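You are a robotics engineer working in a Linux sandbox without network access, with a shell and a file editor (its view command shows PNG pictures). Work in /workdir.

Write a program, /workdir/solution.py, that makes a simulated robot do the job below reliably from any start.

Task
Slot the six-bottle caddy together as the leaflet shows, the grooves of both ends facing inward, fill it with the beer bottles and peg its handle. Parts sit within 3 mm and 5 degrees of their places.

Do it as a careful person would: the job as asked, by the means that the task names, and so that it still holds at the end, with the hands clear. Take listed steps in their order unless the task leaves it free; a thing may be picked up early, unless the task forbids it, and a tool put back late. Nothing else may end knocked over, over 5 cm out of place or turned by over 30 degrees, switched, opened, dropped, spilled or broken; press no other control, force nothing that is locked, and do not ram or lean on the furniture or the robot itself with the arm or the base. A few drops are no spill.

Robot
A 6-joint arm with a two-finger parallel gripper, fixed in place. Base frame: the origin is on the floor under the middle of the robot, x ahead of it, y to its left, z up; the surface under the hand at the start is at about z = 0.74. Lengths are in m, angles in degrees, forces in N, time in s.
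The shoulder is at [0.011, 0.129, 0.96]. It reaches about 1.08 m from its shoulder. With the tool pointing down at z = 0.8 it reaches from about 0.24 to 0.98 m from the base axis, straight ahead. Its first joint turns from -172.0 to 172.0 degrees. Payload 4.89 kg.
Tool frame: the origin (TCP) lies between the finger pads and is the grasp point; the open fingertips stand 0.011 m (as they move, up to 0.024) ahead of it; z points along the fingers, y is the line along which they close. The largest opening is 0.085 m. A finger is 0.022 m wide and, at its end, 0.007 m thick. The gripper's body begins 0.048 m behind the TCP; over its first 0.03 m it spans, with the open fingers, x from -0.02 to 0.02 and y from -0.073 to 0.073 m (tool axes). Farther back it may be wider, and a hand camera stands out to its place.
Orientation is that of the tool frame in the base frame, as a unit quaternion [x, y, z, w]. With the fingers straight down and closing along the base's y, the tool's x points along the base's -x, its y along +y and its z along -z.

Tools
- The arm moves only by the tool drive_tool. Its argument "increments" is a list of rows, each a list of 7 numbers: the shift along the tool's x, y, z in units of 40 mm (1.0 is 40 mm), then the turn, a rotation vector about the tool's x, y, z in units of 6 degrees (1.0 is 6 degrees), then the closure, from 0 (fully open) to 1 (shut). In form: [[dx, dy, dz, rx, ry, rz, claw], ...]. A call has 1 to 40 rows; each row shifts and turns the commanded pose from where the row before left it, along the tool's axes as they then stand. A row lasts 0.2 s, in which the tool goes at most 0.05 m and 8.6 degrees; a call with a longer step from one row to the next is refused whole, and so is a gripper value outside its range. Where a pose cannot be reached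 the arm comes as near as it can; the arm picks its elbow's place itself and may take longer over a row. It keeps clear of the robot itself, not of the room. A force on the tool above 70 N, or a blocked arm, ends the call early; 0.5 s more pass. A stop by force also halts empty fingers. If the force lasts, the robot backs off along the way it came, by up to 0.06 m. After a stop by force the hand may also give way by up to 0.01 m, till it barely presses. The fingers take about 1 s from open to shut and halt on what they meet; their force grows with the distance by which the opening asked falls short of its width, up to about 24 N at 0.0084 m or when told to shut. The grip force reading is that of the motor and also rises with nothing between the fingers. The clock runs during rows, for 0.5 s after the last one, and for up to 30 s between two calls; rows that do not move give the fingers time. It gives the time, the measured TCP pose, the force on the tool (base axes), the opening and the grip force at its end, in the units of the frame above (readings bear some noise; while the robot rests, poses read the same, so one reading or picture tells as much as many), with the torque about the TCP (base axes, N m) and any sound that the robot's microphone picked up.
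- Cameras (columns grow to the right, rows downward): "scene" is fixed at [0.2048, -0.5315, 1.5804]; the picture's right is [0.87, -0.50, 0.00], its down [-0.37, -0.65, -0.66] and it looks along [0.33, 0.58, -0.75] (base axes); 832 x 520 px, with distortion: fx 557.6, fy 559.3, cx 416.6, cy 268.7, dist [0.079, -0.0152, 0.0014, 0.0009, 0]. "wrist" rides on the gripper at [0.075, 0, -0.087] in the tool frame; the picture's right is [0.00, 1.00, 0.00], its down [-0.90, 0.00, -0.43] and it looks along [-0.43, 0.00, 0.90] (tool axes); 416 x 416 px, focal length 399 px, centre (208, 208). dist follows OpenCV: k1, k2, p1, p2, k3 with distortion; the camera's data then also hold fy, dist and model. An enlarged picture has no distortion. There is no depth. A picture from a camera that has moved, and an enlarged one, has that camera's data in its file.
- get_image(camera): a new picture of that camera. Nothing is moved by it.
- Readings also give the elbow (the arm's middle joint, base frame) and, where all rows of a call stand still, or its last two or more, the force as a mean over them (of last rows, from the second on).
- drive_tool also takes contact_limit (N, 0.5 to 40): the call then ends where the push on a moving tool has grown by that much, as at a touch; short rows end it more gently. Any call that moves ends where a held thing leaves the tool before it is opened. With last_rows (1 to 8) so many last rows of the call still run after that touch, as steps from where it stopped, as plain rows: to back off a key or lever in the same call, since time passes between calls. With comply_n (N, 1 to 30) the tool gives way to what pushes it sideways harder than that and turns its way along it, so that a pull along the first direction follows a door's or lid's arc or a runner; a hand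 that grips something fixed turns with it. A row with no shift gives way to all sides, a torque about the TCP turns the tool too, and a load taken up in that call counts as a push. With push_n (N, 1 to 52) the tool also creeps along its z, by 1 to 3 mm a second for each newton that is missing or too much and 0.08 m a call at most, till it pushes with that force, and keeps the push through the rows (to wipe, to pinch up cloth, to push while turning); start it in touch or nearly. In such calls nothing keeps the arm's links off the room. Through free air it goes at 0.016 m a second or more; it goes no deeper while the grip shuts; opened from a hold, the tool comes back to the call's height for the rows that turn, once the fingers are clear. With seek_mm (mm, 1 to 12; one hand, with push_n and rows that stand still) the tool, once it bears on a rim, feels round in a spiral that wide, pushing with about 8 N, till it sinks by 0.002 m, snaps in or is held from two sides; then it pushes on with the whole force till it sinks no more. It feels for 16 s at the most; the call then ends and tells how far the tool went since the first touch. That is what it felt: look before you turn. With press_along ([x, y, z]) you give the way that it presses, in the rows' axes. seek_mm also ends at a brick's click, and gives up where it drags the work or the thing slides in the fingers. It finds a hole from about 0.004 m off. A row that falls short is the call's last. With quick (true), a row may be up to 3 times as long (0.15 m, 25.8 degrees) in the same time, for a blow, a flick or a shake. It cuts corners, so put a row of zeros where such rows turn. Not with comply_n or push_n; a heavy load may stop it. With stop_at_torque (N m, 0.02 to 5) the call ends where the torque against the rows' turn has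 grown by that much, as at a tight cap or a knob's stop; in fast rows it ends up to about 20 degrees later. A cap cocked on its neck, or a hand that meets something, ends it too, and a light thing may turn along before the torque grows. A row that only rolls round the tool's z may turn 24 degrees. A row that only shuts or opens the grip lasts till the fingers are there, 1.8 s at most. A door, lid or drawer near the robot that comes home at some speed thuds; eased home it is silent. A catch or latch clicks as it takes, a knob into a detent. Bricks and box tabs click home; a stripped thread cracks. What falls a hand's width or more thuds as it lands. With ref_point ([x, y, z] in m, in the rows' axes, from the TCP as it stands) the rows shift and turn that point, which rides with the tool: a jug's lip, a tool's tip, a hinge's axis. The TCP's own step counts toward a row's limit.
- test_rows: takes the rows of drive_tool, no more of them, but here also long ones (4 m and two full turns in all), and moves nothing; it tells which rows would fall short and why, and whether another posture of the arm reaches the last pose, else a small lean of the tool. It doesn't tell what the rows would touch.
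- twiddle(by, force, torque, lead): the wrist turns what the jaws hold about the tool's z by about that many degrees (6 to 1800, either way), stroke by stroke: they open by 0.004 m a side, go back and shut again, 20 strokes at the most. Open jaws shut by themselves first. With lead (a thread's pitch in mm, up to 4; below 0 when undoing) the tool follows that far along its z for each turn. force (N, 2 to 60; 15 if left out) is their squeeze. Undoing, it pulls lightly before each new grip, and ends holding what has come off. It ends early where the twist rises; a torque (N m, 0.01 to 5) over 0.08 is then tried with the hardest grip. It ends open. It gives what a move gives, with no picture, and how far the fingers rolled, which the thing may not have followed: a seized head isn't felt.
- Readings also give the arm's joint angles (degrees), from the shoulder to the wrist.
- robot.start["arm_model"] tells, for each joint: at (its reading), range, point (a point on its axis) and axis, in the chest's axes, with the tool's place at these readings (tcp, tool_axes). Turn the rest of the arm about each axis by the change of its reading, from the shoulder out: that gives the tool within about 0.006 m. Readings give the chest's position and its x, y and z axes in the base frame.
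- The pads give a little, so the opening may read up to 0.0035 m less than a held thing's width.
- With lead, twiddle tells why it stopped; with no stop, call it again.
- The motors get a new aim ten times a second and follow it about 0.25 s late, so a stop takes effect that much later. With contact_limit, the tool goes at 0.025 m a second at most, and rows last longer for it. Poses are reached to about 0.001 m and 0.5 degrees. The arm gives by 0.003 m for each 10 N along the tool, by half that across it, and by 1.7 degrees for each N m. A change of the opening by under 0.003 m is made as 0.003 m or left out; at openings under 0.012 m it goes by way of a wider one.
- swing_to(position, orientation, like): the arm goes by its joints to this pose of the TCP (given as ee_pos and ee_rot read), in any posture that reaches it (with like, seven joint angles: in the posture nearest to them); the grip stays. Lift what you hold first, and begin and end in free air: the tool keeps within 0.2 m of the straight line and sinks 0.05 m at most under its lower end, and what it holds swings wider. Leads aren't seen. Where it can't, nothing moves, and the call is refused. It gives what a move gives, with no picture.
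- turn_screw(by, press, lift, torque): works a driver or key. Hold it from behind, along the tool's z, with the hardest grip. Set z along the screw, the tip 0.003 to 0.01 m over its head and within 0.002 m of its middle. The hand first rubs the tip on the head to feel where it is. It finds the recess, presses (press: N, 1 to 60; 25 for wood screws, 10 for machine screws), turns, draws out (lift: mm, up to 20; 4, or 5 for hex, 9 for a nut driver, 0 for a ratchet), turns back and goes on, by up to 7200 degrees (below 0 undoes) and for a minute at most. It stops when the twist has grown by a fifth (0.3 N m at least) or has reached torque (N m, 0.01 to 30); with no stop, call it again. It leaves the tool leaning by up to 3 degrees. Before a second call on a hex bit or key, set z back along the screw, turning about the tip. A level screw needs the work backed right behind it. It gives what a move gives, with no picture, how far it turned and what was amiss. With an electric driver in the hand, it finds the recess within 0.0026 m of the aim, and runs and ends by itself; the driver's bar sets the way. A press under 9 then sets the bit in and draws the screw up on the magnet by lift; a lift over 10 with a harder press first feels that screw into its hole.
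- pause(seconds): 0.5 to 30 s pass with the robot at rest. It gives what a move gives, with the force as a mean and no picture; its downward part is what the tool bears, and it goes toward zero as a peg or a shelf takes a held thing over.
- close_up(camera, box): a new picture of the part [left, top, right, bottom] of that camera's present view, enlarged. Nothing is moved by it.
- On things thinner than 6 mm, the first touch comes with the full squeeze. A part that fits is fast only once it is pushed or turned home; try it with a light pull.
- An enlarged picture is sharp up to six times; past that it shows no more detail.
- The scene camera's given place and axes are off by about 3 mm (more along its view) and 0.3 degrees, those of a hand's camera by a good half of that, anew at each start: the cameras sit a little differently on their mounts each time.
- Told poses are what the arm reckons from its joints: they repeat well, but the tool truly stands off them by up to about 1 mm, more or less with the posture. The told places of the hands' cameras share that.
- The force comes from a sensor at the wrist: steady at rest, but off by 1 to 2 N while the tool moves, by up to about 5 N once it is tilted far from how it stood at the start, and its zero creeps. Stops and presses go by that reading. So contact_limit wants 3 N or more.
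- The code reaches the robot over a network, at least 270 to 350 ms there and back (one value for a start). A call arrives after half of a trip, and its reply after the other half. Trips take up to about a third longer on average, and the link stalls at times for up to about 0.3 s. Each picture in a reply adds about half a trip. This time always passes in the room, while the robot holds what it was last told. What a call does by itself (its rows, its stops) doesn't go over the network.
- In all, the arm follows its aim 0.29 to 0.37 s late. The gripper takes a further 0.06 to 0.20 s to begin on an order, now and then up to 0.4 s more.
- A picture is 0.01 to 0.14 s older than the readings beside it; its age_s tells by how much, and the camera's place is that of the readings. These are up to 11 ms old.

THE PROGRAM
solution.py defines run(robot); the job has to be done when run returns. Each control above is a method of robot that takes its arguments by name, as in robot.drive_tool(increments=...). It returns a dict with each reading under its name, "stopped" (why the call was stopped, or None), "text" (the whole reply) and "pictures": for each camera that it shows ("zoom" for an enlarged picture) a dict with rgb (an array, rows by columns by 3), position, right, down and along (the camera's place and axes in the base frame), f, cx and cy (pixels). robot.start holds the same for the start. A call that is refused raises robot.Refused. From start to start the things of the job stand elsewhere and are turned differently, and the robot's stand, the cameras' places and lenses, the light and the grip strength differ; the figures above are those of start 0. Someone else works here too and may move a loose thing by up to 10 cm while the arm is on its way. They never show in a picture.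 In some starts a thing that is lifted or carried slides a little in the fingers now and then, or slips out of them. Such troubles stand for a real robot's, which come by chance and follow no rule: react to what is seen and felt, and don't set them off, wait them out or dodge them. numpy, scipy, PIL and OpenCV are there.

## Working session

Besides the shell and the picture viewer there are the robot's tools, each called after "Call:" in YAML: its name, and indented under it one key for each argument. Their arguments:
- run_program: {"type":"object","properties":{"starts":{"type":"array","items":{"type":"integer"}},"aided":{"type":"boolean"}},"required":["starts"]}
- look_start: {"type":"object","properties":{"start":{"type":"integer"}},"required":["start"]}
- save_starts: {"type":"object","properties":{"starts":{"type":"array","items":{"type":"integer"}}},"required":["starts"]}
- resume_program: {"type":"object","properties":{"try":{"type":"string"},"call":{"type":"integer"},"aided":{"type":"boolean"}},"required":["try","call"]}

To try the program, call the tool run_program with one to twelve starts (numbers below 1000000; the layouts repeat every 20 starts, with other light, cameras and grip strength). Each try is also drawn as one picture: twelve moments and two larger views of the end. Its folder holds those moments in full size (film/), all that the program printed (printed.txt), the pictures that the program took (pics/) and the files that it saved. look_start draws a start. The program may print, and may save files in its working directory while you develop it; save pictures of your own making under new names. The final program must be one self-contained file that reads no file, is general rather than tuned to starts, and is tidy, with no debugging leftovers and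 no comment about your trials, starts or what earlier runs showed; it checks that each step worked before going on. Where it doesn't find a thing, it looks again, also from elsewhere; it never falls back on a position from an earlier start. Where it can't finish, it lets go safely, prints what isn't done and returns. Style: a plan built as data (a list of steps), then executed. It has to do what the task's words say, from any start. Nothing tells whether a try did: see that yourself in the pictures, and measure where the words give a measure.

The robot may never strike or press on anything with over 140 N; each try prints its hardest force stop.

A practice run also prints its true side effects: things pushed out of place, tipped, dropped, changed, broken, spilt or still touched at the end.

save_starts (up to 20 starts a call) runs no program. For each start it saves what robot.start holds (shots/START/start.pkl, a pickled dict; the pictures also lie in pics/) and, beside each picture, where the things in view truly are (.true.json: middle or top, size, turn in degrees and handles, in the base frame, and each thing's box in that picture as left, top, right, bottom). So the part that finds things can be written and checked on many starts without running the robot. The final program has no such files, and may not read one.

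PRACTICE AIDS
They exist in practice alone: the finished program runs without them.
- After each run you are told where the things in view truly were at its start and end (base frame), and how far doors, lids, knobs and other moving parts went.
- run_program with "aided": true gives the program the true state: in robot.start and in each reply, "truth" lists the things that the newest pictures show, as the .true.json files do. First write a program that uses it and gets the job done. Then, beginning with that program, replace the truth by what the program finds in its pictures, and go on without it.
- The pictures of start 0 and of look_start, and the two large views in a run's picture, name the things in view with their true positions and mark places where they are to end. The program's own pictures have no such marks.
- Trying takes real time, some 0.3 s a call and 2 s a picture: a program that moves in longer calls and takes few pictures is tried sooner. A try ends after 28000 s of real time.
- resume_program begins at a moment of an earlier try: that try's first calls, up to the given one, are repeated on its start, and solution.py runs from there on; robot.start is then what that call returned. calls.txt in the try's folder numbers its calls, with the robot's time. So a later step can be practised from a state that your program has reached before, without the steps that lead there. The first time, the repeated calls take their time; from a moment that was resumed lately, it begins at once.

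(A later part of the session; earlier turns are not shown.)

```bash
cd /workdir; cat src/c_vision.py src/d_arm.py
```

```text
# ---------------------------------------------------------------- pictures

class View:
    """One picture with the pose that the robot tells for its camera."""

    def __init__(self, picture):
        self.rgb = np.asarray(picture["rgb"])
        self.f, self.centre = picture["f"], np.array([picture["cx"], picture["cy"]])
        axes = np.column_stack([picture[k] for k in ("right", "down", "along")])
        self.told = np.eye(4)
        self.told[:3, :3] = Rotation.from_matrix(axes).as_matrix()
        self.told[:3, 3] = np.array(picture["position"]) * 1000
        self.camera, self.tool, self.subject, self.blockers = self.told, None, None, []
        self.size = np.array(self.rgb.shape[1::-1])
        self.tone = cv2.GaussianBlur(np.sqrt(self.rgb.astype(np.float32) + 8), (0, 0), 0.7)
        self.layers = [self.tone]

    def since(self, earlier):
        """This view without the edges that an earlier picture of the same place has too."""
        view = copy(self)
        view.layers = [self.tone] + ([self.tone - earlier.tone] if earlier else [])
        return view

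    def pixels(self, local):
        return self.centre + self.f * local[..., :2] / np.maximum(local[..., 2:], 1.0)

    def project(self, points):
        return self.pixels(apply(inverse(self.camera), points))

    def inside(self, pixels, margin=4):
        return np.all((pixels > margin) & (pixels < self.size - margin), axis=-1)

    def sample(self, pixels, image=None):
        """The picture's values on a 2-d grid of pixels."""
        grid = (pixels - 0.5).astype(np.float32)
        return cv2.remap(self.tone if image is None else image, grid[..., 0], grid[..., 1],
                         cv2.INTER_LINEAR, borderMode=cv2.BORDER_REPLICATE)


def hidden(points, eye, bodies, margin):
    """Which points lie behind one of the bodies, (shape, pose) pairs, seen from eye, by more than the margin."""
    result = np.zeros(len(points), bool)
    for shape, T in bodies:
        inv = inverse(T)
        start, ray = apply(inv, points), apply(inv, eye) - apply(inv, points)
        for planes in shape.solids:
            depth = start @ planes[:, :3].T + planes[:, 3] + margin
            rate = ray @ planes[:, :3].T
            cut = -depth / np.where(np.abs(rate) < 1e-9, 1e-9, rate)
            enter = np.where(rate < 0, cut, 0).max(1)
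            leave = np.where(rate >= 0, cut, 1).min(1)
            result |= np.maximum(enter, 0) < np.minimum(leave, 1)
    return result


def visible_edges(view, shape, T, blockers, spacing=5):
    """The edge points that the view shows, with their pixels, pixel normals, mm per pixel, weights and tangents."""
    local = inverse(view.camera) @ T
    scale = max(np.linalg.norm(local[:3, 3]), 150.0) / view.f
    points, tangents, counts = shape.outline(spacing * scale, inverse(local)[:3, 3])
    seen = apply(local, points)
    pixels = view.pixels(seen)
    along = view.pixels(apply(local, points + tangents)) - pixels
    scales = seen[:, 2] / view.f
    weights = 0.5 / np.sqrt(np.maximum(counts, 3)) / ((0.12 + 3e-4 * seen[:, 2]) ** 2 + (0.35 * scales) ** 2)
    keep = view.inside(pixels) & (seen[:, 2] > 20) & (np.linalg.norm(along, axis=1) * scales > 0.25)
    for bodies, margin in (([(shape, T)], 1.1), ([*blockers, *view.blockers], 0.2)):
        keep[keep] = ~hidden(apply(T, points[keep]), view.camera[:3, 3], bodies, margin)
    normals = unit(along[keep])[:, ::-1] * [-1, 1]
    return points[keep], pixels[keep], normals, scales[keep], weights[keep], tangents[keep]


def find_edges(view, pixels, normals, reach):
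    """The offset along each normal of the likeliest picture edge within reach, and its strength."""
    step = max(0.5, reach.max() / 40)
    count = int(np.ceil((reach.max() + 2) / step))
    offsets = np.arange(-count, count + 1) * step
    tangents = np.column_stack([normals[:, 1], -normals[:, 0]])
    line = pixels[:, None] + offsets[None, :, None] * normals[:, None]
    profiles = np.mean([[view.sample(line + s * tangents[:, None], layer) for layer in view.layers]
                        for s in (-3, -1.5, 0, 1.5, 3)], axis=0)
    slope = np.linalg.norm(profiles[:, :, 2:] - profiles[:, :, :-2], axis=3).min(0) / (2 * step)
    left, mid, right = slope[:, :-2], slope[:, 1:-1], slope[:, 2:]
    offsets = offsets[2:-2]
    near = np.exp(-1.5 * (offsets / reach[:, None]) ** 2) * (np.abs(offsets) <= reach[:, None])
    score = np.where((mid >= left) & (mid > right), np.sqrt(mid) * near, 0)
    rows, best = np.arange(len(pixels)), score.argmax(1)
    a, b, c = left[rows, best], mid[rows, best], right[rows, best]
    fine = np.clip(0.5 * (a - c) / np.minimum(a - 2 * b + c, -1e-6), -0.5, 0.5)
    return offsets[best] + fine * step, np.where(score[rows, best] > 0, b, 0)


@dataclass
class Fit:
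    """Fitted values and how sure they are; for each sighting, the edge points in view and those that agree."""
    values: np.ndarray
    spread: np.ndarray
    shown: np.ndarray
    agreed: np.ndarray
    pose: np.ndarray = None

    def support(self, which=slice(None)):
        return self.agreed[which].sum() / (self.shown[which].sum() + 3)

    def merit(self):
        return self.agreed.sum() * self.support()


def adjust(sightings, blockers, sigmas, reaches):
    """Finds the values that lay model edges on picture edges.

    A sighting is (view, shape, place); place(values) is the shape's pose as that view sees it.
    sigmas tell how far each value may be from zero, reaches how far (mm) each round looks.
    """
    sigmas = np.array(sigmas, float)
    free = np.flatnonzero(sigmas > 0)
    values, spread = np.zeros(len(sigmas)), sigmas.copy()
    for reach in reaches:
        found = []
        for k, (view, shape, place) in enumerate(sightings):
            fellows = [(s, at(values)) for v, s, at in sightings if v.rgb is view.rgb and at is not place]
            points, pixels, normals, scales, weights, _ = visible_edges(view, shape, place(values), [*blockers, *fellows])
            if len(points):
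                offsets, strength = find_edges(view, pixels, normals, np.maximum(reach / scales, 1.5))
                goal = (pixels * normals).sum(1) + offsets
                found.append((view, place, points, normals, goal, scales, weights, strength, np.full(len(goal), k)))
        if not found:
            return Fit(values, spread, np.zeros(len(sightings)), np.zeros(len(sightings)))

        def misses(v):
            return np.concatenate([((view.project(apply(place(v), points)) * normals).sum(1) - goal) * scales
                                   for view, place, points, normals, goal, scales, *_ in found])

        scales, weights, strength, owner = (np.concatenate([f[k] for f in found]) for k in (5, 6, 7, 8))
        trust = np.clip((strength - 0.04) / 0.2, 0, 1)
        noise = np.hypot(0.15, 0.35 * scales)
        miss = misses(values)
        slopes = np.column_stack([(misses(values + 0.01 * np.eye(len(values))[k]) - miss) / 0.01 for k in free])
        change = np.zeros(len(free))
        for width in (1.0, 0.6, 0.4, 0.3, 0.3, 0.3):
            rest = miss + slopes @ change
            weight = weights * trust / (1 + (rest / np.maximum(width * reach, noise)) ** 2) ** 2
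            normal = slopes.T @ (slopes * weight[:, None]) + np.diag(sigmas[free] ** -2)
            change = -np.linalg.solve(normal, slopes.T @ (weight * miss) + values[free] / sigmas[free] ** 2)
        values[free] += change
    spread[free] = np.sqrt(np.diag(np.linalg.inv(normal)))
    agree = (np.abs(miss + slopes @ change) < np.hypot(0.5, 0.8 * scales)) * np.clip(2 * trust, 0, 1)
    return Fit(values, spread, *(np.bincount(owner, w, len(sightings)) for w in (np.ones(len(owner)), agree)))


NEAR, WIDE = (3.5, 2.5, 1.5, 1, 0.8), (8, 5, 3, 2, 1.2, 0.8)
FLAT = (6, 6, 0.5, 0, 0, 3)


def fit_pose(views, shape, guess, sigmas, blockers=(), reaches=NEAR, pivot=None):
    """The pose near guess at which the shape matches the views; sigmas are in the pivot's axes, or in level ones."""
    def place(values):
        return about_frame(levelled(guess) if pivot is None else pivot, values) @ guess

    fit = adjust([(view, shape, place) for view in views], blockers, sigmas, reaches)
    fit.pose = place(fit.values)
    return fit


def edge_directions(layers, blur):
    """How strongly and in which direction edges run that all layers have, as doubled-angle vectors."""
    slopes = np.array([[cv2.Sobel(layer, -1, k, 1 - k, scale=0.125) for k in (0, 1)] for layer in layers])
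    (xx, xy), (_, yy) = np.einsum("aijk,bijk->abij", slopes[0], slopes[0])
    energy = (slopes ** 2).sum((1, 4)).min(0)
    weight = energy / (energy + 0.06) / (xx + yy + 1e-6)
    return cv2.GaussianBlur(np.dstack([(yy - xx) * weight, -2 * xy * weight]), (0, 0), blur)


def apart(shape, poses, distance, count):
    """The first few of the poses that lie well apart."""
    chosen = []
    for T in poses:
        if len(chosen) < count and all(travel(shape, T, other) > distance for other in chosen):
            chosen.append(T)
    return chosen


def scour(views, shape, guess, spans, sigmas, blockers=(), pivot=None):
    """Fits of the shape at the likeliest poses within those spans of guess, which are taken like the sigmas."""
    pivot, rng, models = levelled(guess) if pivot is None else pivot, np.random.default_rng(0), []
    for view in views:
        points, _, _, scales, _, tangents = visible_edges(view, shape, guess, blockers, 8)
        if len(points):
            field = edge_directions(view.layers, 1.1 / scales.mean())
            models.append((view, np.stack([points, points + tangents]), field))
    tries = np.zeros((1, 6))
    for share in (1, 0.15, 0.05):
        jitter = rng.uniform(-share, share, (6000, 6)) * spans
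        tries = np.r_[tries, np.clip(rng.choice(tries, len(jitter)) + jitter, -np.array(spans), spans)]
        turns, moves = Rotation.from_rotvec(np.radians(tries[:, 3:])), np.tile(np.eye(4), (len(tries), 1, 1))
        moves[:, :3, :3], moves[:, :3, 3] = turns.as_matrix(), turns.apply(tries[:, :3])
        poses, scores = pivot @ moves @ inverse(pivot) @ guess, np.zeros(len(tries))
        for view, points, field in models:
            local = inverse(view.camera) @ poses
            here, ahead = view.pixels(points[:, None] @ local[:, :3, :3].transpose(0, 2, 1) + local[:, None, :3, 3])
            angle = 2 * np.arctan2(*np.moveaxis(ahead - here, 2, 0))
            scores += (view.sample(here, field) * np.dstack([np.cos(angle), np.sin(angle)])).sum((1, 2))
        order = np.argsort(-scores)[:150]
        tries = tries[order]
    return [fit_pose(views, shape, T, sigmas, blockers, NEAR[1:], pivot) for T in apart(shape, poses[order], 2, 4)]


def likeliest(*arguments):
    return max(scour(*arguments), key=Fit.merit)


def edge_field(view, xs, ys, z, cell):
    """The edge directions on the level z, on a grid."""
    fine = [(v[:, None] + np.array([-1, 1]) * cell / 4).ravel().astype(np.float32) for v in (xs, ys)]
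    to_camera = inverse(view.camera).astype(np.float32)
    pixels = view.pixels(fine[0][:, None, None] * to_camera[:3, 0] + fine[1][None, :, None] * to_camera[:3, 1]
                         + z * to_camera[:3, 2] + to_camera[:3, 3])
    field = edge_directions([view.sample(pixels, layer) for layer in view.layers], 1.2) * view.inside(pixels)[..., None]
    return cv2.resize(field, (len(ys), len(xs)), interpolation=cv2.INTER_AREA)


def search(views, shape, stances, xs, ys, cell, count):
    """The poses, out of the stances moved anywhere within xs and ys, at which the views best show the shape."""
    pad = int(max(np.abs(apply(T, shape.skin)[:, :2]).max() for T in stances) / cell) + 2
    grid = [np.arange(low - pad * cell, high + (pad + 1) * cell, cell) for low, high in (xs, ys)]
    rows, columns = (len(g) - 2 * pad for g in grid)
    middle = np.array([np.mean(xs), np.mean(ys), 0])
    fields, found = {}, []
    for stance in stances:
        score, T = np.zeros((rows, columns), np.float32), shifted(stance, middle)
        for view in views:
            eye = view.camera[:3, 3]
            points, tangents, _ = shape.outline(2.5 * cell, apply(inverse(T), eye))
            chosen = np.linspace(0, len(points) - 1, min(len(points), 160)).astype(int)
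            points, tangents = apply(T, points[chosen]), tangents[chosen] @ T[:3, :3].T
            keep = ~hidden(points, eye, [(shape, T)], 1.1)
            for point, tangent in zip(points[keep], tangents[keep]):
                level = round(point[2] / cell) * cell
                if (view, level) not in fields:
                    fields[view, level] = cv2.split(edge_field(view, *grid, level, cell))
                slant = (point - eye) / (point[2] - eye[2])
                i, j = np.clip(np.round((point - middle + slant * (level - point[2]))[:2] / cell).astype(int) + pad,
                               0, 2 * pad)
                angle = 2 * np.arctan2(*(tangent - slant * tangent[2])[1::-1])
                for field, share in zip(fields[view, level], (np.cos(angle), np.sin(angle))):
                    cv2.scaleAdd(field[i:i + rows, j:j + columns], share, score, score)
        peaks = np.argwhere(score == cv2.dilate(score, np.ones((7, 7))))
        for i, j in peaks[np.argsort(-score[tuple(peaks.T)])[:count]]:
            found.append((score[i, j], shifted(stance, [grid[0][i + pad], grid[1][j + pad], 0])))
    return apart(shape, [T for _, T in sorted(found, key=first, reverse=True)], 4 * cell, count)


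def travel(shape, A, B):
    """The farthest that any point of the shape lies apart between two poses."""
    return np.linalg.norm(apply(A, shape.skin) - apply(B, shape.skin), axis=1).max()


def spot(views, shape, stances, xs, ys, cell, blockers=(), count=4):
    """Fits of the shape at the likeliest places within xs and ys, the best first."""
    fits = []
    for T in search(views, shape, stances, xs, ys, cell, count):
        finer = [pose(yaw=turn) @ shifted(T, -T[:3, 3] * [1, 1, 0]) for turn in range(-3, 4)]
        T, = search(views, shape, finer, about(3 * cell, T[0, 3]), about(3 * cell, T[1, 3]), 2, 1)
        fits.append(fit_pose(views, shape, T, (6, 6, 3, 0, 0, 3), blockers))
        fits[-1].pose[2, 3] = T[2, 3]
    return sorted(fits, key=Fit.merit, reverse=True)


def reddish(view, distance):
    """The pixels of narrow things, about that far away, that are more wine-red than what surrounds them."""
    red = cv2.GaussianBlur(np.log(view.tone) @ np.float32([1.4, -2.4, 1]), (0, 0), 0.5 * view.f / distance)
    wide, narrow = (cv2.getStructuringElement(cv2.MORPH_ELLIPSE, (int(mm * view.f / distance) | 1,) * 2) for mm in (22, 4))
    return cv2.morphologyEx(np.uint8(cv2.morphologyEx(red, cv2.MORPH_TOPHAT, wide) > 0.05), cv2.MORPH_OPEN, narrow)


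def rays(view, pixels):
    return unit(np.c_[(pixels - view.centre) / view.f, np.ones(len(pixels))]) @ view.camera[:3, :3].T


def overlap(view, mask, shape, T):
    """How well the shape at T and the mask's pixels round it cover each other, from 0 to 1."""
    eye, outline = view.camera[:3, 3], view.project(apply(T, shape.skin))
    margin = 0.3 * np.ptp(outline, axis=0).max()
    pixels = np.mgrid[0:1:40j, 0:1:40j].reshape(2, -1).T * (np.ptp(outline, axis=0) + 2 * margin) + outline.min(0) - margin
    covered = hidden(eye + 2000 * rays(view, pixels), eye, [(shape, T)], 0)
    marked = (view.sample(pixels[None], mask)[0] > 0) & view.inside(pixels)
    return (covered & marked).sum() / (covered | marked).sum()


def spot_reddish(view, shape, stances, possible):
    """The possible poses, out of the stances moved anywhere, of a small reddish shape; the likeliest first."""
    eye, found = view.camera[:3, 3], []
    distance = (stances[0][2, 3] - eye[2]) / view.camera[2, 2]
    mask, middles = reddish(view, distance), [apply(T, shape.skin).mean(0) for T in stances]
    _, _, stats, centres = cv2.connectedComponentsWithStats(mask)
    areas = stats[:, cv2.CC_STAT_AREA] * (distance / view.f) ** 2
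    for ray in rays(view, centres + 0.5)[(areas > 70) & (areas < 900)]:
        poses = (shifted(T, eye + ray * (middle[2] - eye[2]) / ray[2] - middle) for T, middle in zip(stances, middles))
        found += sorted(((overlap(view, mask, shape, T), T) for T in poses if possible(T)), key=first)[-1:]
    return [T for score, T in sorted(found, key=first, reverse=True) if score > 0.45]
# ---------------------------------------------------------------- the arm

DOWN = np.diag([-1.0, 1.0, -1.0, 1.0])
MOUNT = np.array([[0, -0.9027, -0.4303, 75.0], [1, 0, 0, 0], [0, -0.4303, 0.9027, -87.4], [0, 0, 0, 1]])
BASE = np.array([60.0, 0.0, 960.0])
UPPER_ARM, FOREARM, WRIST_SIDE, WRIST_STEP, HAND_LENGTH = 425.0, 392.0, 134.0, 99.8, 242.0
LINK_RADIUS, FULL_OPENING, SENSOR_BACK = 55.0, 85.0, 142.0


def tool_pose(position, yaw=0.0, lean=0.0):
    """Fingers down, closing along the yawed y, the camera at -x; a lean above zero points them away from it."""
    return pose(*position, yaw) @ DOWN @ motion([0, 0, 0, 0, -lean, 0])


def wrist_axes(position, pointing):
    """The wrist's place from the base, the axis of the shoulder and that of the middle wrist joint."""
    wrist = position - HAND_LENGTH * pointing - BASE
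    swing = np.arctan2(wrist[1], wrist[0]) - np.arcsin(min(1.0, WRIST_SIDE / np.hypot(*wrist[:2])))
    across = np.array([-np.sin(swing), np.cos(swing), 0])
    return wrist, across, unit(np.cross(pointing, across))


def roll(T):
    """The last joint's angle."""
    middle = wrist_axes(T[:3, 3], T[:3, 2])[2]
    return np.degrees(np.arctan2(middle @ T[:3, 1], -middle @ T[:3, 0]))


def rolled(position, pointing, angle):
    """The tool pose with the last joint at that angle."""
    T, x = pose(*position), -wrist_axes(position, pointing)[2]
    T[:3, :3] = np.column_stack([x, np.cross(pointing, x), pointing])
    return T @ pose(yaw=angle)


def skeleton(T):
    """The corners of the arm from the shoulder to the hand; None where the pose is out of easy reach."""
    wrist, across, middle = wrist_axes(T[:3, 3], T[:3, 2])
    tip, ahead = wrist - WRIST_STEP * middle, np.cross(across, UP)
    span = np.hypot(tip @ ahead, tip[2])
    if not 230 < span < 806 or tip @ ahead < 90 or abs(roll(T)) > 168 or abs(across @ T[:3, 2]) > 0.9:
        return None
    rise = np.arctan2(tip[2], tip @ ahead) + np.arccos((UPPER_ARM ** 2 + span ** 2 - FOREARM ** 2) / (2 * UPPER_ARM * span))
    elbow, side = UPPER_ARM * (np.cos(rise) * ahead + np.sin(rise) * UP), WRIST_SIDE * across
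    return BASE + np.array([side, elbow + side, elbow, tip - side, tip, wrist, wrist + 60 * T[:3, 2]])


def robot_bodies(T, opening):
    """The whole robot as it hides things from a camera that stands apart."""
    links, corners = Shape(), skeleton(T)
    if corners is not None:
        ball = unit(np.array([way for way in product((-1, 0, 1), repeat=3) if any(way)]))
        for a, b, radius in zip(corners, corners[1:], (60, 60, 48, 48, 46, 44)):
            hull = ConvexHull(np.concatenate([a + radius * ball, b + radius * ball]))
            links.solids.append(np.unique(hull.equations.round(6), axis=0))
    return [(fingers(round(opening), 2.0), T), (PALM, T), (links, np.eye(4))]


def between(A, B, step=40.0, turn=7.0):
    """Evenly spaced poses after A up to B."""
    change = vector(inverse(A) @ B)
    count = max(1, int(np.ceil(max(np.linalg.norm(change[:3]) / step, np.linalg.norm(change[3:]) / turn))))
    return [A @ motion(change * k / count) for k in range(1, count + 1)]


def arc(A, B):
    """Poses after A up to B that swing round the base and keep the last joint within its range."""
    def state(T):
        out = T[:3, 3] - BASE
        return np.r_[np.hypot(*out[:2]), np.arctan2(out[1], out[0]), out[2], roll(T), T[:3, 2]]

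    a, b = state(A), state(B)
    count = int(np.linalg.norm((b - a) / [30, 30 / a[0], 30, 6, 0.1, 0.1, 0.1])) + 1
    states = (a + (b - a) * k / count for k in range(1, count))
    return [rolled(BASE + [s[0] * np.cos(s[1]), s[0] * np.sin(s[1]), s[2]], unit(s[4:]), s[3]) for s in states] + [B]


class Arm:
    """Moves the tool and takes pictures; poses are in the frame in which the hand camera is placed."""

    def __init__(self, robot):
        self.robot, self.reply = robot, {}
        self.pose, self.offset = np.eye(4), np.zeros(3)
        self.hand_fix, self.scene_fix = np.eye(4), np.eye(4)
        self.asked = FULL_OPENING
        self.scene = robot.start["pictures"]["scene"]
        self.note(robot.start)
        self.hand_view(robot.start["pictures"]["wrist"], 1.0)

    def note(self, reply):
        self.pose = self.pose.copy()
        if list(reply["ee_rot"]) != list(self.reply.get("ee_rot", ())):
            self.pose[:3, :3] = Rotation.from_quat(reply["ee_rot"]).as_matrix()
        self.pose[:3, 3] = np.array(reply["ee_pos"]) * 1000 + self.offset
        self.force = np.array(reply["contact_force"])
        self.torque = reply["wrist_torque"] + np.cross(self.pose[:3, 2] * SENSOR_BACK / 1000, self.force)
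        self.width, self.reply = reply["width"] * 1000, reply

    def drive(self, path, **options):
        """Runs the tool through the poses of path, one row each; tells why it stopped early, if it did."""
        claw = float(np.clip(1 - self.asked / FULL_OPENING, 0, 1))
        rows = [[*map(float, vector(inverse(a) @ b) / [40, 40, 40, 6, 6, 6]), claw]
                for a, b in zip([self.pose] + path, path)]
        for k in range(0, len(rows), 40):
            self.note(self.robot.drive_tool(increments=rows[k:k + 40], **options))
            if self.reply["stopped"]:
                break
        return self.reply["stopped"]

    def move(self, target, step=10.0, **options):
        return self.drive(between(self.pose, target, step, step / 4), **options)

    def shift(self, offset, step=10.0, **options):
        return self.move(shifted(self.pose, offset), step, **options)

    def pads(self):
        """The level frame between the pads, about whose y a held part can turn."""
        return levelled(along(self.pose, z=14))

    def grip(self, opening):
        self.asked = opening
        self.drive([self.pose])

    def hand_view(self, picture, gain=0.2):
        view = View(picture)
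        view.camera, view.tool = view.told @ self.hand_fix, view.told @ inverse(MOUNT)
        view.blockers = [(fingers(round(self.width), 2.0), view.tool)]
        self.offset += gain * (view.tool[:3, 3] - np.array(self.reply["ee_pos"]) * 1000 - self.offset)
        self.pose = view.tool
        return view

    def zoom(self, camera, pixels, size, least):
        """An enlarged picture of the box round the pixels, in a picture of that size."""
        low, high = pixels.min(0), pixels.max(0)
        sides = np.clip((high - low) * 1.1, least, size).astype(int)
        corner = np.clip((low + high - sides) / 2, 0, size - sides).astype(int)
        return self.robot.close_up(camera=camera, box=[*map(int, corner), *map(int, corner + sides)])["pictures"]["zoom"]

    def look(self, points=None, least=110):
        """A picture from the hand camera, enlarged round the points if there are any."""
        if points is None:
            return self.hand_view(self.robot.get_image(camera="wrist")["pictures"]["wrist"])
        local = apply(inverse(self.pose @ MOUNT @ self.hand_fix), points)
        pixels = np.clip(208 + 399.2 * local[:, :2] / np.maximum(local[:, 2:], 1), 0, 416)
        return self.hand_view(self.zoom("wrist", pixels, np.array([416, 416]), least))

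    def look_from_afar(self, points):
        """An enlarged picture of the points from the scene camera."""
        whole = View(self.scene)
        whole.camera = self.scene_fix @ whole.told
        view = View(self.zoom("scene", whole.project(points), whole.size, 80))
        view.camera, view.blockers = self.scene_fix @ view.told, robot_bodies(self.pose, self.width)
        view.subject = points
        return view
```

```bash
cd /workdir; cat src/e_room.py src/f_parts.py
```

```text
# ---------------------------------------------------------------- routes

CRUISE_Z = 1010.0


@dataclass(eq=False)
class Thing:
    shape: Shape
    pose: np.ndarray
    kind: object = None
    home: tuple = None       # its tray and its place there
    base: object = None      # the tray or the caddy's floor that it now sits on
    seat: np.ndarray = None  # its place on the floor, once it is built in


class Room:
    """What stands where, and ways for the hand through it; a load is a thing with its pose in the tool frame."""

    def __init__(self):
        self.things = [Thing(TABLE, pose(z=TABLE_Z))]

    def add(self, *fields):
        self.things.append(Thing(*fields))
        return self.things[-1]

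    def bodies(self, *but):
        return [(thing.shape, thing.pose) for thing in self.things if thing not in but]

    def gaps(self, poses, opening, load=None, but=(), most=40.0):
        """For each tool pose, how far robot and load stay from everything; below zero in touch or out of reach."""
        skin = np.concatenate([PALM.skin, fingers(round(opening)).skin]
                              + ([apply(load[1], load[0].shape.skin)] if load else []))
        bodies = [(shape, inverse(T), apply(T, shape.skin))
                  for shape, T in self.bodies(*but, *(load or ())[:1])]
        lows, highs = (np.array([pick(points, axis=0) for _, _, points in bodies]) for pick in (np.min, np.max))
        result = np.full(len(poses), most)
        for k, T in enumerate(poses):
            corners = skeleton(T)
            if corners is None:
                result[k] = -1000
                continue
            links = spaced(np.stack([corners[2:-1], corners[3:]], 1), 30.0)[0]
            for points, radius in ((apply(T, skin), 0), (links, LINK_RADIUS)):
                reach = most + radius
                for b in np.flatnonzero(np.all((lows < points.max(0) + reach) & (highs > points.min(0) - reach), 1)):
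                    near = points[np.all((points > lows[b] - reach) & (points < highs[b] + reach), 1)]
                    local = apply(bodies[b][1], near).T
                    for planes in bodies[b][0].solids if len(near) else ():
                        result[k] = min(result[k], (planes[:, :3] @ local + planes[:, 3:]).max(0).min() - radius)
        return result

    def route(self, start, goal, opening, load=None):
        """Rows from start to goal, high above the table where the reach allows, and slower close to things."""
        ends = self.gaps([start, goal], opening, load)
        if ends[1] < 0:
            return None
        for stops in self.detours(start, goal, load):
            path = [start]
            for stop in stops + [goal]:
                path += arc(path[-1], stop) if travel(PALM, path[-1], stop) > 0.01 else []
            if any(skeleton(T) is None for T in path[1:]):
                continue
            gaps = self.gaps(path, opening, load)
            aside = np.array([[np.hypot(*(T - end)[:2, 3]) + abs(roll(T) - roll(end)) for end in (start, goal)]
                              for T in path])
            if np.all(gaps >= np.minimum(15, (np.minimum(ends - 1, 1.5) + 0.3 * aside).min(1))):
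                steps = np.clip(np.minimum(gaps[:-1], gaps[1:]), 8, 40)
                return [T for a, b, step in zip(path, path[1:], steps) for T in between(a, b, step, step / 5)] + [goal]
        return None

    def detours(self, start, goal, load):
        """Lists of stops between start and goal, the plainest first."""
        if travel(PALM, start, goal) < 100:
            yield []
        skin = np.concatenate([fingers(0).skin] + ([apply(load[1], load[0].shape.skin)] if load else []))
        hang = max(T[2, 3] - apply(T, skin)[:, 2].min() for T in (start, goal))
        lowest = max(start[2, 3], goal[2, 3])
        heights = [*np.arange(CRUISE_Z + hang, lowest, -30), lowest]
        for height, inward in product(heights, (0, 100, 200)):
            up, down = (raised(T, height) for T in (start, goal))
            yield [up, drawn_in(up, height, inward), drawn_in(down, height, inward), down]


def raised(T, height):
    """T lifted toward that height as far as the arm reaches."""
    for z in np.arange(height, T[2, 3], -10):
        if skeleton(lifted := shifted(T, UP * (z - T[2, 3]))) is not None:
            return lifted
    return T


def drawn_in(T, height, least):
    """T at that height, drawn toward the base by least or as much more as the arm needs."""
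    inward = unit((BASE - T[:3, 3]) * [1, 1, 0])
    for way in range(least, 400, 10):
        moved = rolled(T[:3, 3] + inward * way + UP * (height - T[2, 3]), T[:3, 2], roll(T))
        if skeleton(moved) is not None:
            return moved
    return T


# ---------------------------------------------------------------- the parts

@dataclass(eq=False)
class Kind:
    """How one kind of part is handled."""
    name: str
    shape: Shape
    width: float      # between the pads
    opening: float    # of the fingers as they come and go
    grips: list       # tool poses in the part's frame, the best first
    turns: tuple      # turns about z that leave the part the same
    lift: float       # takes it clear of its tray
    tips: np.ndarray  # its leading corners
    push: float       # seats it, in N

    def turned(self, T):
        return [T @ pose(yaw=turn) for turn in self.turns]

    def is_round(self):
        return self.turns is ROUND

    def rests(self):
        """The poses, on the level z = 0, in which a stray part can still be taken."""
        poses = [pose(yaw=a) for a in range(0, 360 // len(self.turns), 8)]
        if self.is_round():
            poses = [np.eye(4)] + [pose(yaw=a) @ LYING for a in range(0, 360, 15)]
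        return [shifted(T, -UP * apply(T, self.shape.skin)[:, 2].min()) for T in poses]


def grips(x, depth, leans, yaws=(0,)):
    """Tool poses with the fingertips that deep below the part's origin."""
    return [along(tool_pose([x, 0, -depth], yaw, lean), z=-fingertip(10)) for lean in leans for yaw in yaws]


def corner_grips(leans):
    """Tool poses that take a lying peg's head with the pads' lowest corners, leaning so far once it is upright."""
    return [along(tool_pose([5, 0, -7], 0, lean), x=11, z=-fingertip(10)) for lean in leans]


def corners(xs, ys, z):
    return np.array(list(product(xs, ys, [z])), float)


LYING = motion([0, 0, 0, 0, 90, 0])
ROUND, LEANS = tuple(range(0, 360, 30)), (0, -15, 15, -28, 28)
ENDS = Kind("end", END, 12, 34, grips(0, 42 - END_TOP, (*LEANS, -40, 40), (90, -90)), (0,), 26,
            corners([0], about(45), -TENON), 10)
MAPLE, RED = (Kind(name, SLAT, 6, 22, grips(-28, 15, LEANS), (0, 180), 16, corners(about(100), [0], -28), 5)
              for name in ("maple slat", "red slat"))
LONG = Kind("long divider", LONG_DIVIDER, 9, 26, grips(15, 24, LEANS), (0, 180), 16, corners(about(93), [0], -66), 8)
SHORT = Kind("short divider", SHORT_DIVIDER, 9, 18, grips(20, 12, (-25,)) + grips(-20, 12, (25,)), (0, 180), 16,
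             corners(about(40), [0], -60), 5)
BOTTLES = Kind("bottle", BOTTLE, 26.5, 48, grips(0, 22, LEANS), ROUND, 14, corners([0], [0], -166), 8)
HANDLES = Kind("handle", HANDLE, 14.6, 26, grips(-22, 15, (25, 12, 0)) + grips(-22, 15, (0, -15), (180,)), (0, 180), 20,
               corners([HANDLE_HALF], [0], -HANDLE_HEIGHT / 2), 0)
PEGS = Kind("peg", PEG, 13, 28, grips(0, 10, (0,)) + corner_grips((45, 55, 35, 65)), ROUND, 26,
            corners([0], [0], -43.5), 12)
SECOND_HOLDS = grips(HANDLE_HALF - 65, 15, (0, -15, 15), (180,)) + grips(HANDLE_HALF - 65, 15, (15, 0))
SIDE_HOLDS = [along(tool_pose([5, 0, -22], 0, lean), x=-11, z=-fingertip(10)) @ pose(yaw=turn)
              for lean in (92, 105, 120) for turn in (0, 180)]

# What each tray holds, in the frame of the middle of its top.
BOARD_TRAY = ([(MAPLE, pose(41, y, 19)) for y in range(-102, 69, 34)]
              + [(LONG, pose(-138, 0, 57, 90)), (SHORT, pose(-94, -73, 51, 90)), (SHORT, pose(-94, 73, 51, 90)),
                 (ENDS, pose(59, 118, 0, -90))])
BOTTLE_TRAY = ([(BOTTLES, pose(x, y, 160)) for y in (18, -58) for x in (-101, -1, 99)]
               + [(PEGS, pose(x, 78, 28)) for x in (-51, 49)]
               + [(HANDLES, pose(-1, 121, 29)), (ENDS, pose(59, -126, 0, 90))])


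def assembly(members):
    """One shape out of (shape, pose) pairs."""
    whole = Shape()
    for shape, T in members:
        whole.add(shape, T)
    return whole
```

```bash
cd /workdir; cat src/g1_site.py
```

```text
# ---------------------------------------------------------------- moving and seeing

class Trouble(Exception):
    """A step did not work out."""

    def __init__(self, text, thing=None):
        super().__init__(text)
        self.thing = thing


class Missing(Trouble):
    """A thing is not where it was last known to be."""


class Awkward(Trouble):
    """No grip on a part, as it lies, takes it to its place."""


# How far a fit may move a thing: three shifts and three turns.
AT_REST, ASKEW = (1.5, 1.5, 0.3, 0.1, 0.1, 0.5), (3, 3, 2, 3, 3, 3)
IN_HAND, SLID = (0.7, 0.8, 0.4, 0.2, 0.6, 0.2), (1.5, 0.8, 3, 0.2, 2, 0.2)
LEANING = (0.3, 0.3, 0.1, 0.1, 0.7, 0.2)
GROUP, SCENE = (1.5, 1.5, 0.7, 0.08, 0.08, 1), (1.5, 1.5, 1.5, 0.12, 0.12, 0.12)
SIDES = ((0, 0), (60, 0), (-60, 0), (0, -25), (120, 0), (-120, 0))


def vantage(target, distance, yaw, lean=0.0):
    """The tool pose that has the target a little above the middle of the hand camera's picture."""
    T = tool_pose([0, 0, 0], yaw, lean)
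    camera = T @ MOUNT
    return shifted(T, target - unit(camera[:3, 2] - 0.15 * camera[:3, 1]) * distance - camera[:3, 3])


class Site:
    """The arm, what it holds and what it knows of the table."""

    def __init__(self, robot):
        self.arm, self.room = Arm(robot), Room()
        self.floor, self.trays, self.rise = None, [], 0.0
        self.load, self.gripped, self.backdrop = None, None, None
        self.surveys, self.ends_lean = 0, False

    def members(self, base):
        return [thing for thing in self.room.things if thing.base is base]

    def built(self, *kinds):
        return [thing for thing in self.members(self.floor) if thing.kind in kinds or not kinds]

    def spare(self, kind):
        return [thing for thing in self.room.things if thing.kind is kind and thing.base is not self.floor]

    def group(self, base, *but):
        """The floor or a tray with the parts that are firm on it, as one shape, and everything else."""
        wobbly = (BOTTLES,) if base is self.floor else (ENDS, PEGS)
        firm = [base] + [thing for thing in self.members(base) if thing not in but and thing.kind not in wobbly]
        shape = assembly((thing.shape, inverse(base.pose) @ thing.pose) for thing in firm)
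        return shape, self.room.bodies(*but, *firm)

    def move_group(self, base, T):
        change = T @ inverse(base.pose)
        for thing in (base, *self.members(base)):
            thing.pose = change @ thing.pose

    def level(self, base):
        return (FLOOR_Z if base is self.floor else TRAY_Z) + self.rise

    def check(self, stopped):
        """Passes on why a move stopped, unless the part has gone from the fingers."""
        if self.load:
            part, hold = self.load
            part.pose = self.arm.pose @ hold
            if self.arm.width < part.kind.width / 2:
                self.load, self.backdrop = None, None
                raise Missing(f"the {part.kind.name} slipped out of the fingers", part)
        return stopped

    def go(self, goal):
        path = self.room.route(self.arm.pose, goal, self.arm.width, self.load)
        if path is None:
            raise Trouble("no clear way for the hand")
        if self.check(self.arm.drive(path)):
            raise Trouble("the hand met something on its way")

    def shift(self, offset, step=10.0, **options):
        return self.check(self.arm.shift(offset, step, **options))

    def tour(self, goals, clearance=20):
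        """Takes the hand to each of those poses that it can get to."""
        for T in goals:
            if self.room.gaps([T], self.arm.width, self.load)[0] > clearance and \
                    self.room.route(self.arm.pose, T, self.arm.width, self.load):
                self.go(T)
                yield T

    def visit(self, target, distance, sides):
        return self.tour(vantage(target, distance, *side) for side in sides)

    def park(self):
        """Takes the hand up and out of the scene camera's way."""
        self.go(tool_pose([380, -np.sign(self.arm.scene["position"][1]) * 250, 1150]))

    def survey(self):
        """Finds the floor and both trays with what they hold; each new survey looks from elsewhere."""
        arm, self.room, self.trays = self.arm, Room(), []
        x, aside = 430 + 45 * (self.surveys % 4), 70 * (-1) ** self.surveys * (self.surveys > 0)
        self.surveys += 1
        stops = sorted((-280, 90, 460), reverse=bool(arm.pose[1, 3] > 90))
        views = [arm.look() for _ in self.tour(tool_pose([x, y + aside, 1190]) for y in stops)]

        def find(shape, z, turn, what):
            fit = spot(views, shape, [pose(z=z, yaw=a) for a in range(0, turn, 4)], (400, 950), (-550, 700), 5)[0]
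            if fit.support() < 0.3:
                raise Trouble(f"{what} was not found")
            return fit.pose

        floor = find(FLOOR, FLOOR_Z, 180, "the caddy's floor")
        self.floor = self.room.add(FLOOR, floor @ pose(yaw=0 if floor[:3, 0] @ (floor[:3, 3] - BASE) > 0 else 180))
        self.room.add(LEAFLET, pose(*floor[:2, 3], TABLE_Z))
        for contents in (BOARD_TRAY, BOTTLE_TRAY):
            tray = self.room.add(TRAY, np.eye(4))
            for kind, seat in contents:
                self.room.add(kind.shape, seat, kind, (tray, seat), tray)
            self.move_group(tray, find(self.group(tray)[0], TRAY_Z, 360, "a tray"))
            self.trays.append(tray)
        self.calibrate()
        views = [self.find_group(tray) for tray in self.trays]
        if None in views:
            raise Trouble("a tray has moved")
        self.tell_slats(views[0])

    def tell_slats(self, view):
        """Two slats are clearly redder than the others."""
        def redness(slat):
            points = apply(slat.pose, corners(np.linspace(-80, 80, 9), [0], 0))
            red, green, blue = np.median(view.sample(view.project(points)[None])[0], axis=0)
            return red / (green + blue)

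        slats = sorted(self.spare(MAPLE), key=redness)
        if redness(slats[-2]) < redness(slats[-3]) + 0.08:
            raise Trouble("the red slats were not found")
        slats[-1].kind = slats[-2].kind = RED

    def calibrate(self):
        """Finds how both cameras truly sit, from the floor seen from several sides."""
        arm, floor = self.arm, self.floor.pose
        others = self.room.bodies(self.floor)
        sides = ((340, 0, -25), (430, 60, 18), (450, 100, 0), (220, 100, 0), (220, 0, 0), (220, -100, 0),
                 (450, -100, 0), (430, -60, 18))
        views = [arm.look(apply(floor, FLOOR.skin)) for _ in self.tour(vantage(floor[:3, 3], *side) for side in sides)]

        def seen_by(view):
            return lambda v: view.camera @ inverse(view.told @ motion(v[6:])) @ floor @ motion(v[:6])

        fit = adjust([(view, FLOOR, seen_by(view)) for view in views], others,
                     (5, 5, 0.3, 0.05, 0.05, 3, 2, 2, 2, 0.25, 0.25, 0.25), (11, *WIDE))
        if len(views) < 3 or min(map(fit.support, range(len(views)))) < 0.4:
            raise Trouble("the caddy's floor has moved")
        arm.hand_fix, floor = motion(fit.values[6:]), floor @ motion(fit.values[:6])
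        self.floor.pose, self.rise = floor, floor[2, 3] - FLOOR_Z
        self.park()
        arm.scene_fix = np.eye(4)
        view = arm.look_from_afar(apply(floor, FLOOR.skin * 1.2))
        guess, = search([view], FLOOR, [shifted(floor, -floor[:3, 3] * [1, 1, 0])], about(25, floor[0, 3]),
                        about(25, floor[1, 3]), 2, 1)
        fit = fit_pose([view], FLOOR, guess, (3, 3, 3, 0.2, 0.2, 0.3), others)
        if fit.support() < 0.3:
            raise Trouble("the caddy's floor has moved")
        arm.scene_fix = floor @ inverse(fit.pose)

    def views(self, *things):
        """A picture from the hand and one from afar that shows those things, framed like the backdrop if there is one."""
        near = self.arm.look()
        self.check(None)
        points = np.concatenate([apply(thing.pose, thing.shape.skin) for thing in things])
        return near, self.arm.look_from_afar(self.backdrop.subject if self.backdrop else points)

    def sight(self, base, *loose, broadside=False):
        """Measures a group, the loose (thing, sigmas) and the held part against each other with both cameras.

        Tells for each loose thing how well it was seen.
        """
        loose = list(loose) + ([(self.load[0], IN_HAND)] if self.load else [])
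        ends = [thing for thing in self.members(base) if thing.kind is ENDS]
        views = self.views(base, *ends, *(thing for thing, _ in loose))
        ends = ends if base is self.floor and self.ends_lean else []
        for end in ends:
            upright = base.pose @ end.seat
            found = likeliest(views, END, upright, (1, 1, 1, 0, 3, 0), (1, 1, 1, 0, 1, 0), self.room.bodies(end)).pose
            end.pose = upright @ motion(vector(inverse(upright) @ found) * [0, 0, 0, 0, 1, 0])
        loose = [(end, LEANING) for end in ends] + loose
        supports = self.match(base, loose, *views)
        if self.backdrop and self.new_hold(*views, broadside):
            supports = self.match(base, loose, *views)
        return supports[len(ends):]

    def match(self, base, loose, near, far):
        """The fit behind sight; it also sets the far view's camera right."""
        things = [thing for thing, _ in loose]
        shape, others = self.group(base, *things)
        origin = pose(*base.pose[:2, 3], self.level(base), heading(base.pose))
        starts = [origin] + [thing.pose for thing in things]
        pivots = [levelled(T) for T in starts]
        if self.load:
            starts[-1], pivots[-1] = self.arm.pose @ self.gripped, self.arm.pads()

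        def placer(k, pivot, start):
            return lambda v: about_frame(pivot, v[6 * k:6 * k + 6]) @ start

        def from_afar(place):
            return lambda v: about_frame(origin, v[:6]) @ place(v)

        shapes = [shape] + [thing.shape for thing in things]
        places = [placer(k, *pair) for k, pair in enumerate(zip(pivots, starts), 1)]
        fars = [far] * len(things) + [far.since(self.backdrop)]
        sightings = [sighting for shape, place, view in zip(shapes, places, fars)
                     for sighting in ((near, shape, place), (view, shape, from_afar(place)))]
        sigmas = np.concatenate([SCENE, GROUP, *(s for _, s in loose)])
        fit = adjust(sightings, others, sigmas, NEAR)
        if min(fit.support(0), fit.support(1)) < 0.75:
            wider = adjust(sightings, others, sigmas, (12, *WIDE))
            if (wider.agreed - fit.agreed)[:2].sum() > 0.15 * fit.shown[:2].sum() + 8:
                fit = wider
        if base is self.floor and fit.support(0) + fit.support(1) < 1.1:
            raise Missing("the caddy is not where it was", base)
        poses = [place(fit.values) for place in places]
        if fit.support(slice(2)) > 0.4:
            self.move_group(base, poses[0])
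        for thing, T in zip(things, poses[1:]):
            thing.pose = T
        if self.load:
            self.load = things[-1], inverse(self.arm.pose) @ poses[-1]
        far.camera = inverse(about_frame(origin, fit.values[:6])) @ far.camera
        return [fit.support(slice(2 * k, 2 * k + 2)) for k in range(1, len(shapes))]

    def new_hold(self, near, far, broadside):
        """Looks for a hold that fits the views better, as after a slide in the fingers; tells whether it took one."""
        part, pads = self.load[0], self.arm.pads()
        views, others = (near, far.since(self.backdrop)), self.room.bodies(part)
        now = fit_pose(views, part.shape, part.pose, IN_HAND, others, NEAR[-1:], pads)

        def gain(fit):
            """How many more edge points agree than it takes to be sure; the far view tells most."""
            needed = min(8 + 0.08 * now.shown[1], 3 * travel(part.shape, fit.pose, now.pose) - 7 if broadside else np.inf)
            near_gain = (fit.agreed - fit.shown - now.agreed + now.shown)[0]
            return fit.agreed[1] - now.agreed[1] + near_gain - max(needed, 0) if fit.support(1) > 0.5 else -1

        spans = (60 if broadside and not part.kind.is_round() else 4, 0, 20, 0, 20, 0)
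        best = max(scour(views, part.shape, part.pose, spans, SLID, others, pads), key=gain)
        if gain(best) > 0 or broadside:
            self.gripped = inverse(self.arm.pose) @ (best if gain(best) > 0 else now).pose
        return gain(best) > 0

    def find_group(self, base):
        """Looks for the caddy or a tray round its last place, from one side after another; gives the view that shows it."""
        shape, others = self.group(base)
        stances = [pose(z=self.level(base), yaw=heading(base.pose) + turn) for turn in range(-44, 45, 4)]
        for _ in self.visit(base.pose[:3, 3], 520, SIDES):
            views = [self.arm.look(), self.arm.look_from_afar(apply(base.pose, circle(300, 50, 8)))]
            fit = spot(views, shape, stances, *(about(140, v) for v in base.pose[:2, 3]), 4, others)[0]
            if fit.support() > 0.5:
                self.move_group(base, fit.pose)
                return views[0]
        return None

    def find_part(self, part):
        """Looks for a part in its tray and where it was last, then round that place, and then round its tray."""
        (tray, seat), last = part.home, part.pose
        part.pose = tray.pose @ seat
        self.find_group(tray)
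        for T in [tray.pose @ seat] + [last] * (part.base is not tray):
            if self.confirm(part, [T], (4, 4, 4, 8, 8, 0) if part.kind.is_round() else (70, 2, 35, 5, 22, 1), ASKEW):
                return
        ring = sorted(apply(tray.pose, circle(200, 0, 8)), key=lambda place: np.linalg.norm(place - last[:3, 3]))
        for sides, (x, y, _) in product((SIDES, SIDES[::-1]), [last[:3, 3], *ring]):
            for _ in islice(self.visit(np.array([x, y, TABLE_Z]), 400, sides), 1):
                for T in self.strays(part, self.arm.look(), x, y):
                    ways = [T] + [along(T, z=-40) @ motion([0, 0, 0, 180, 0, 0])] * int(part.kind is PEGS and T[2, 2] < 0.5)
                    if self.confirm(part, ways, (4, 4, 0, 0, 0, 8), FLAT):
                        return
        raise Trouble(f"the {part.kind.name} was not found again")

    def strays(self, part, view, x, y):
        """The poses round that place at which the view may show the part; pegs are told by their colour."""
        others = self.room.bodies(part, *self.trays)
        stances = [shifted(T, UP * (z + self.rise)) for T in part.kind.rests() for z in (TABLE_Z, TRAY_Z)]

        def possible(T):
            points = apply(T, part.shape.skin)
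            middle = points.mean(0, keepdims=True)
            on_tray = any(np.all(np.abs(apply(inverse(tray.pose), middle)[0, :2]) < (154, 144)) for tray in self.trays)
            rests = abs((TRAY_Z if on_tray else TABLE_Z) + self.rise - points[:, 2].min()) < 5
            return rests and not hidden(middle, view.camera[:3, 3], [*others, *view.blockers], 0)[0]

        if part.kind is PEGS:
            return spot_reddish(view, PEG, stances, possible)
        fits = spot([view], part.shape, stances, about(130, x), about(130, y), 2.5, others, 8)
        return (fit.pose for fit in fits if fit.support() > 0.5 and possible(fit.pose))

    def confirm(self, part, guesses, spans, sigmas):
        """Takes the best pose round the guesses as the part's if it holds from close by, from two sides."""
        points = apply(guesses[0], part.shape.skin)
        distance = 240 + np.ptp(points, axis=0).max() * 0.7
        views = [self.arm.look(points, 160) for _ in islice(self.visit(points.mean(0), distance, SIDES[1:]), 2)]
        if len(views) < 2:
            return False
        others = self.room.bodies(part, *self.trays)
        fit = max((likeliest(views, part.shape, T, spans, sigmas, others) for T in guesses), key=Fit.merit)
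        coloured = part.kind is not PEGS or all(overlap(v, reddish(v, distance), PEG, fit.pose) > 0.45 for v in views)
        log('  confirm', [v.n for v in views], vector(fit.pose), fit.agreed / (fit.shown + 3), np.array([overlap(v, reddish(v, distance), part.shape, fit.pose) for v in views]))
        if fit.support() > (0.55 if part.kind.is_round() else 0.68) and coloured:
            part.pose, part.base = fit.pose, None
        return part.pose is fit.pose
```

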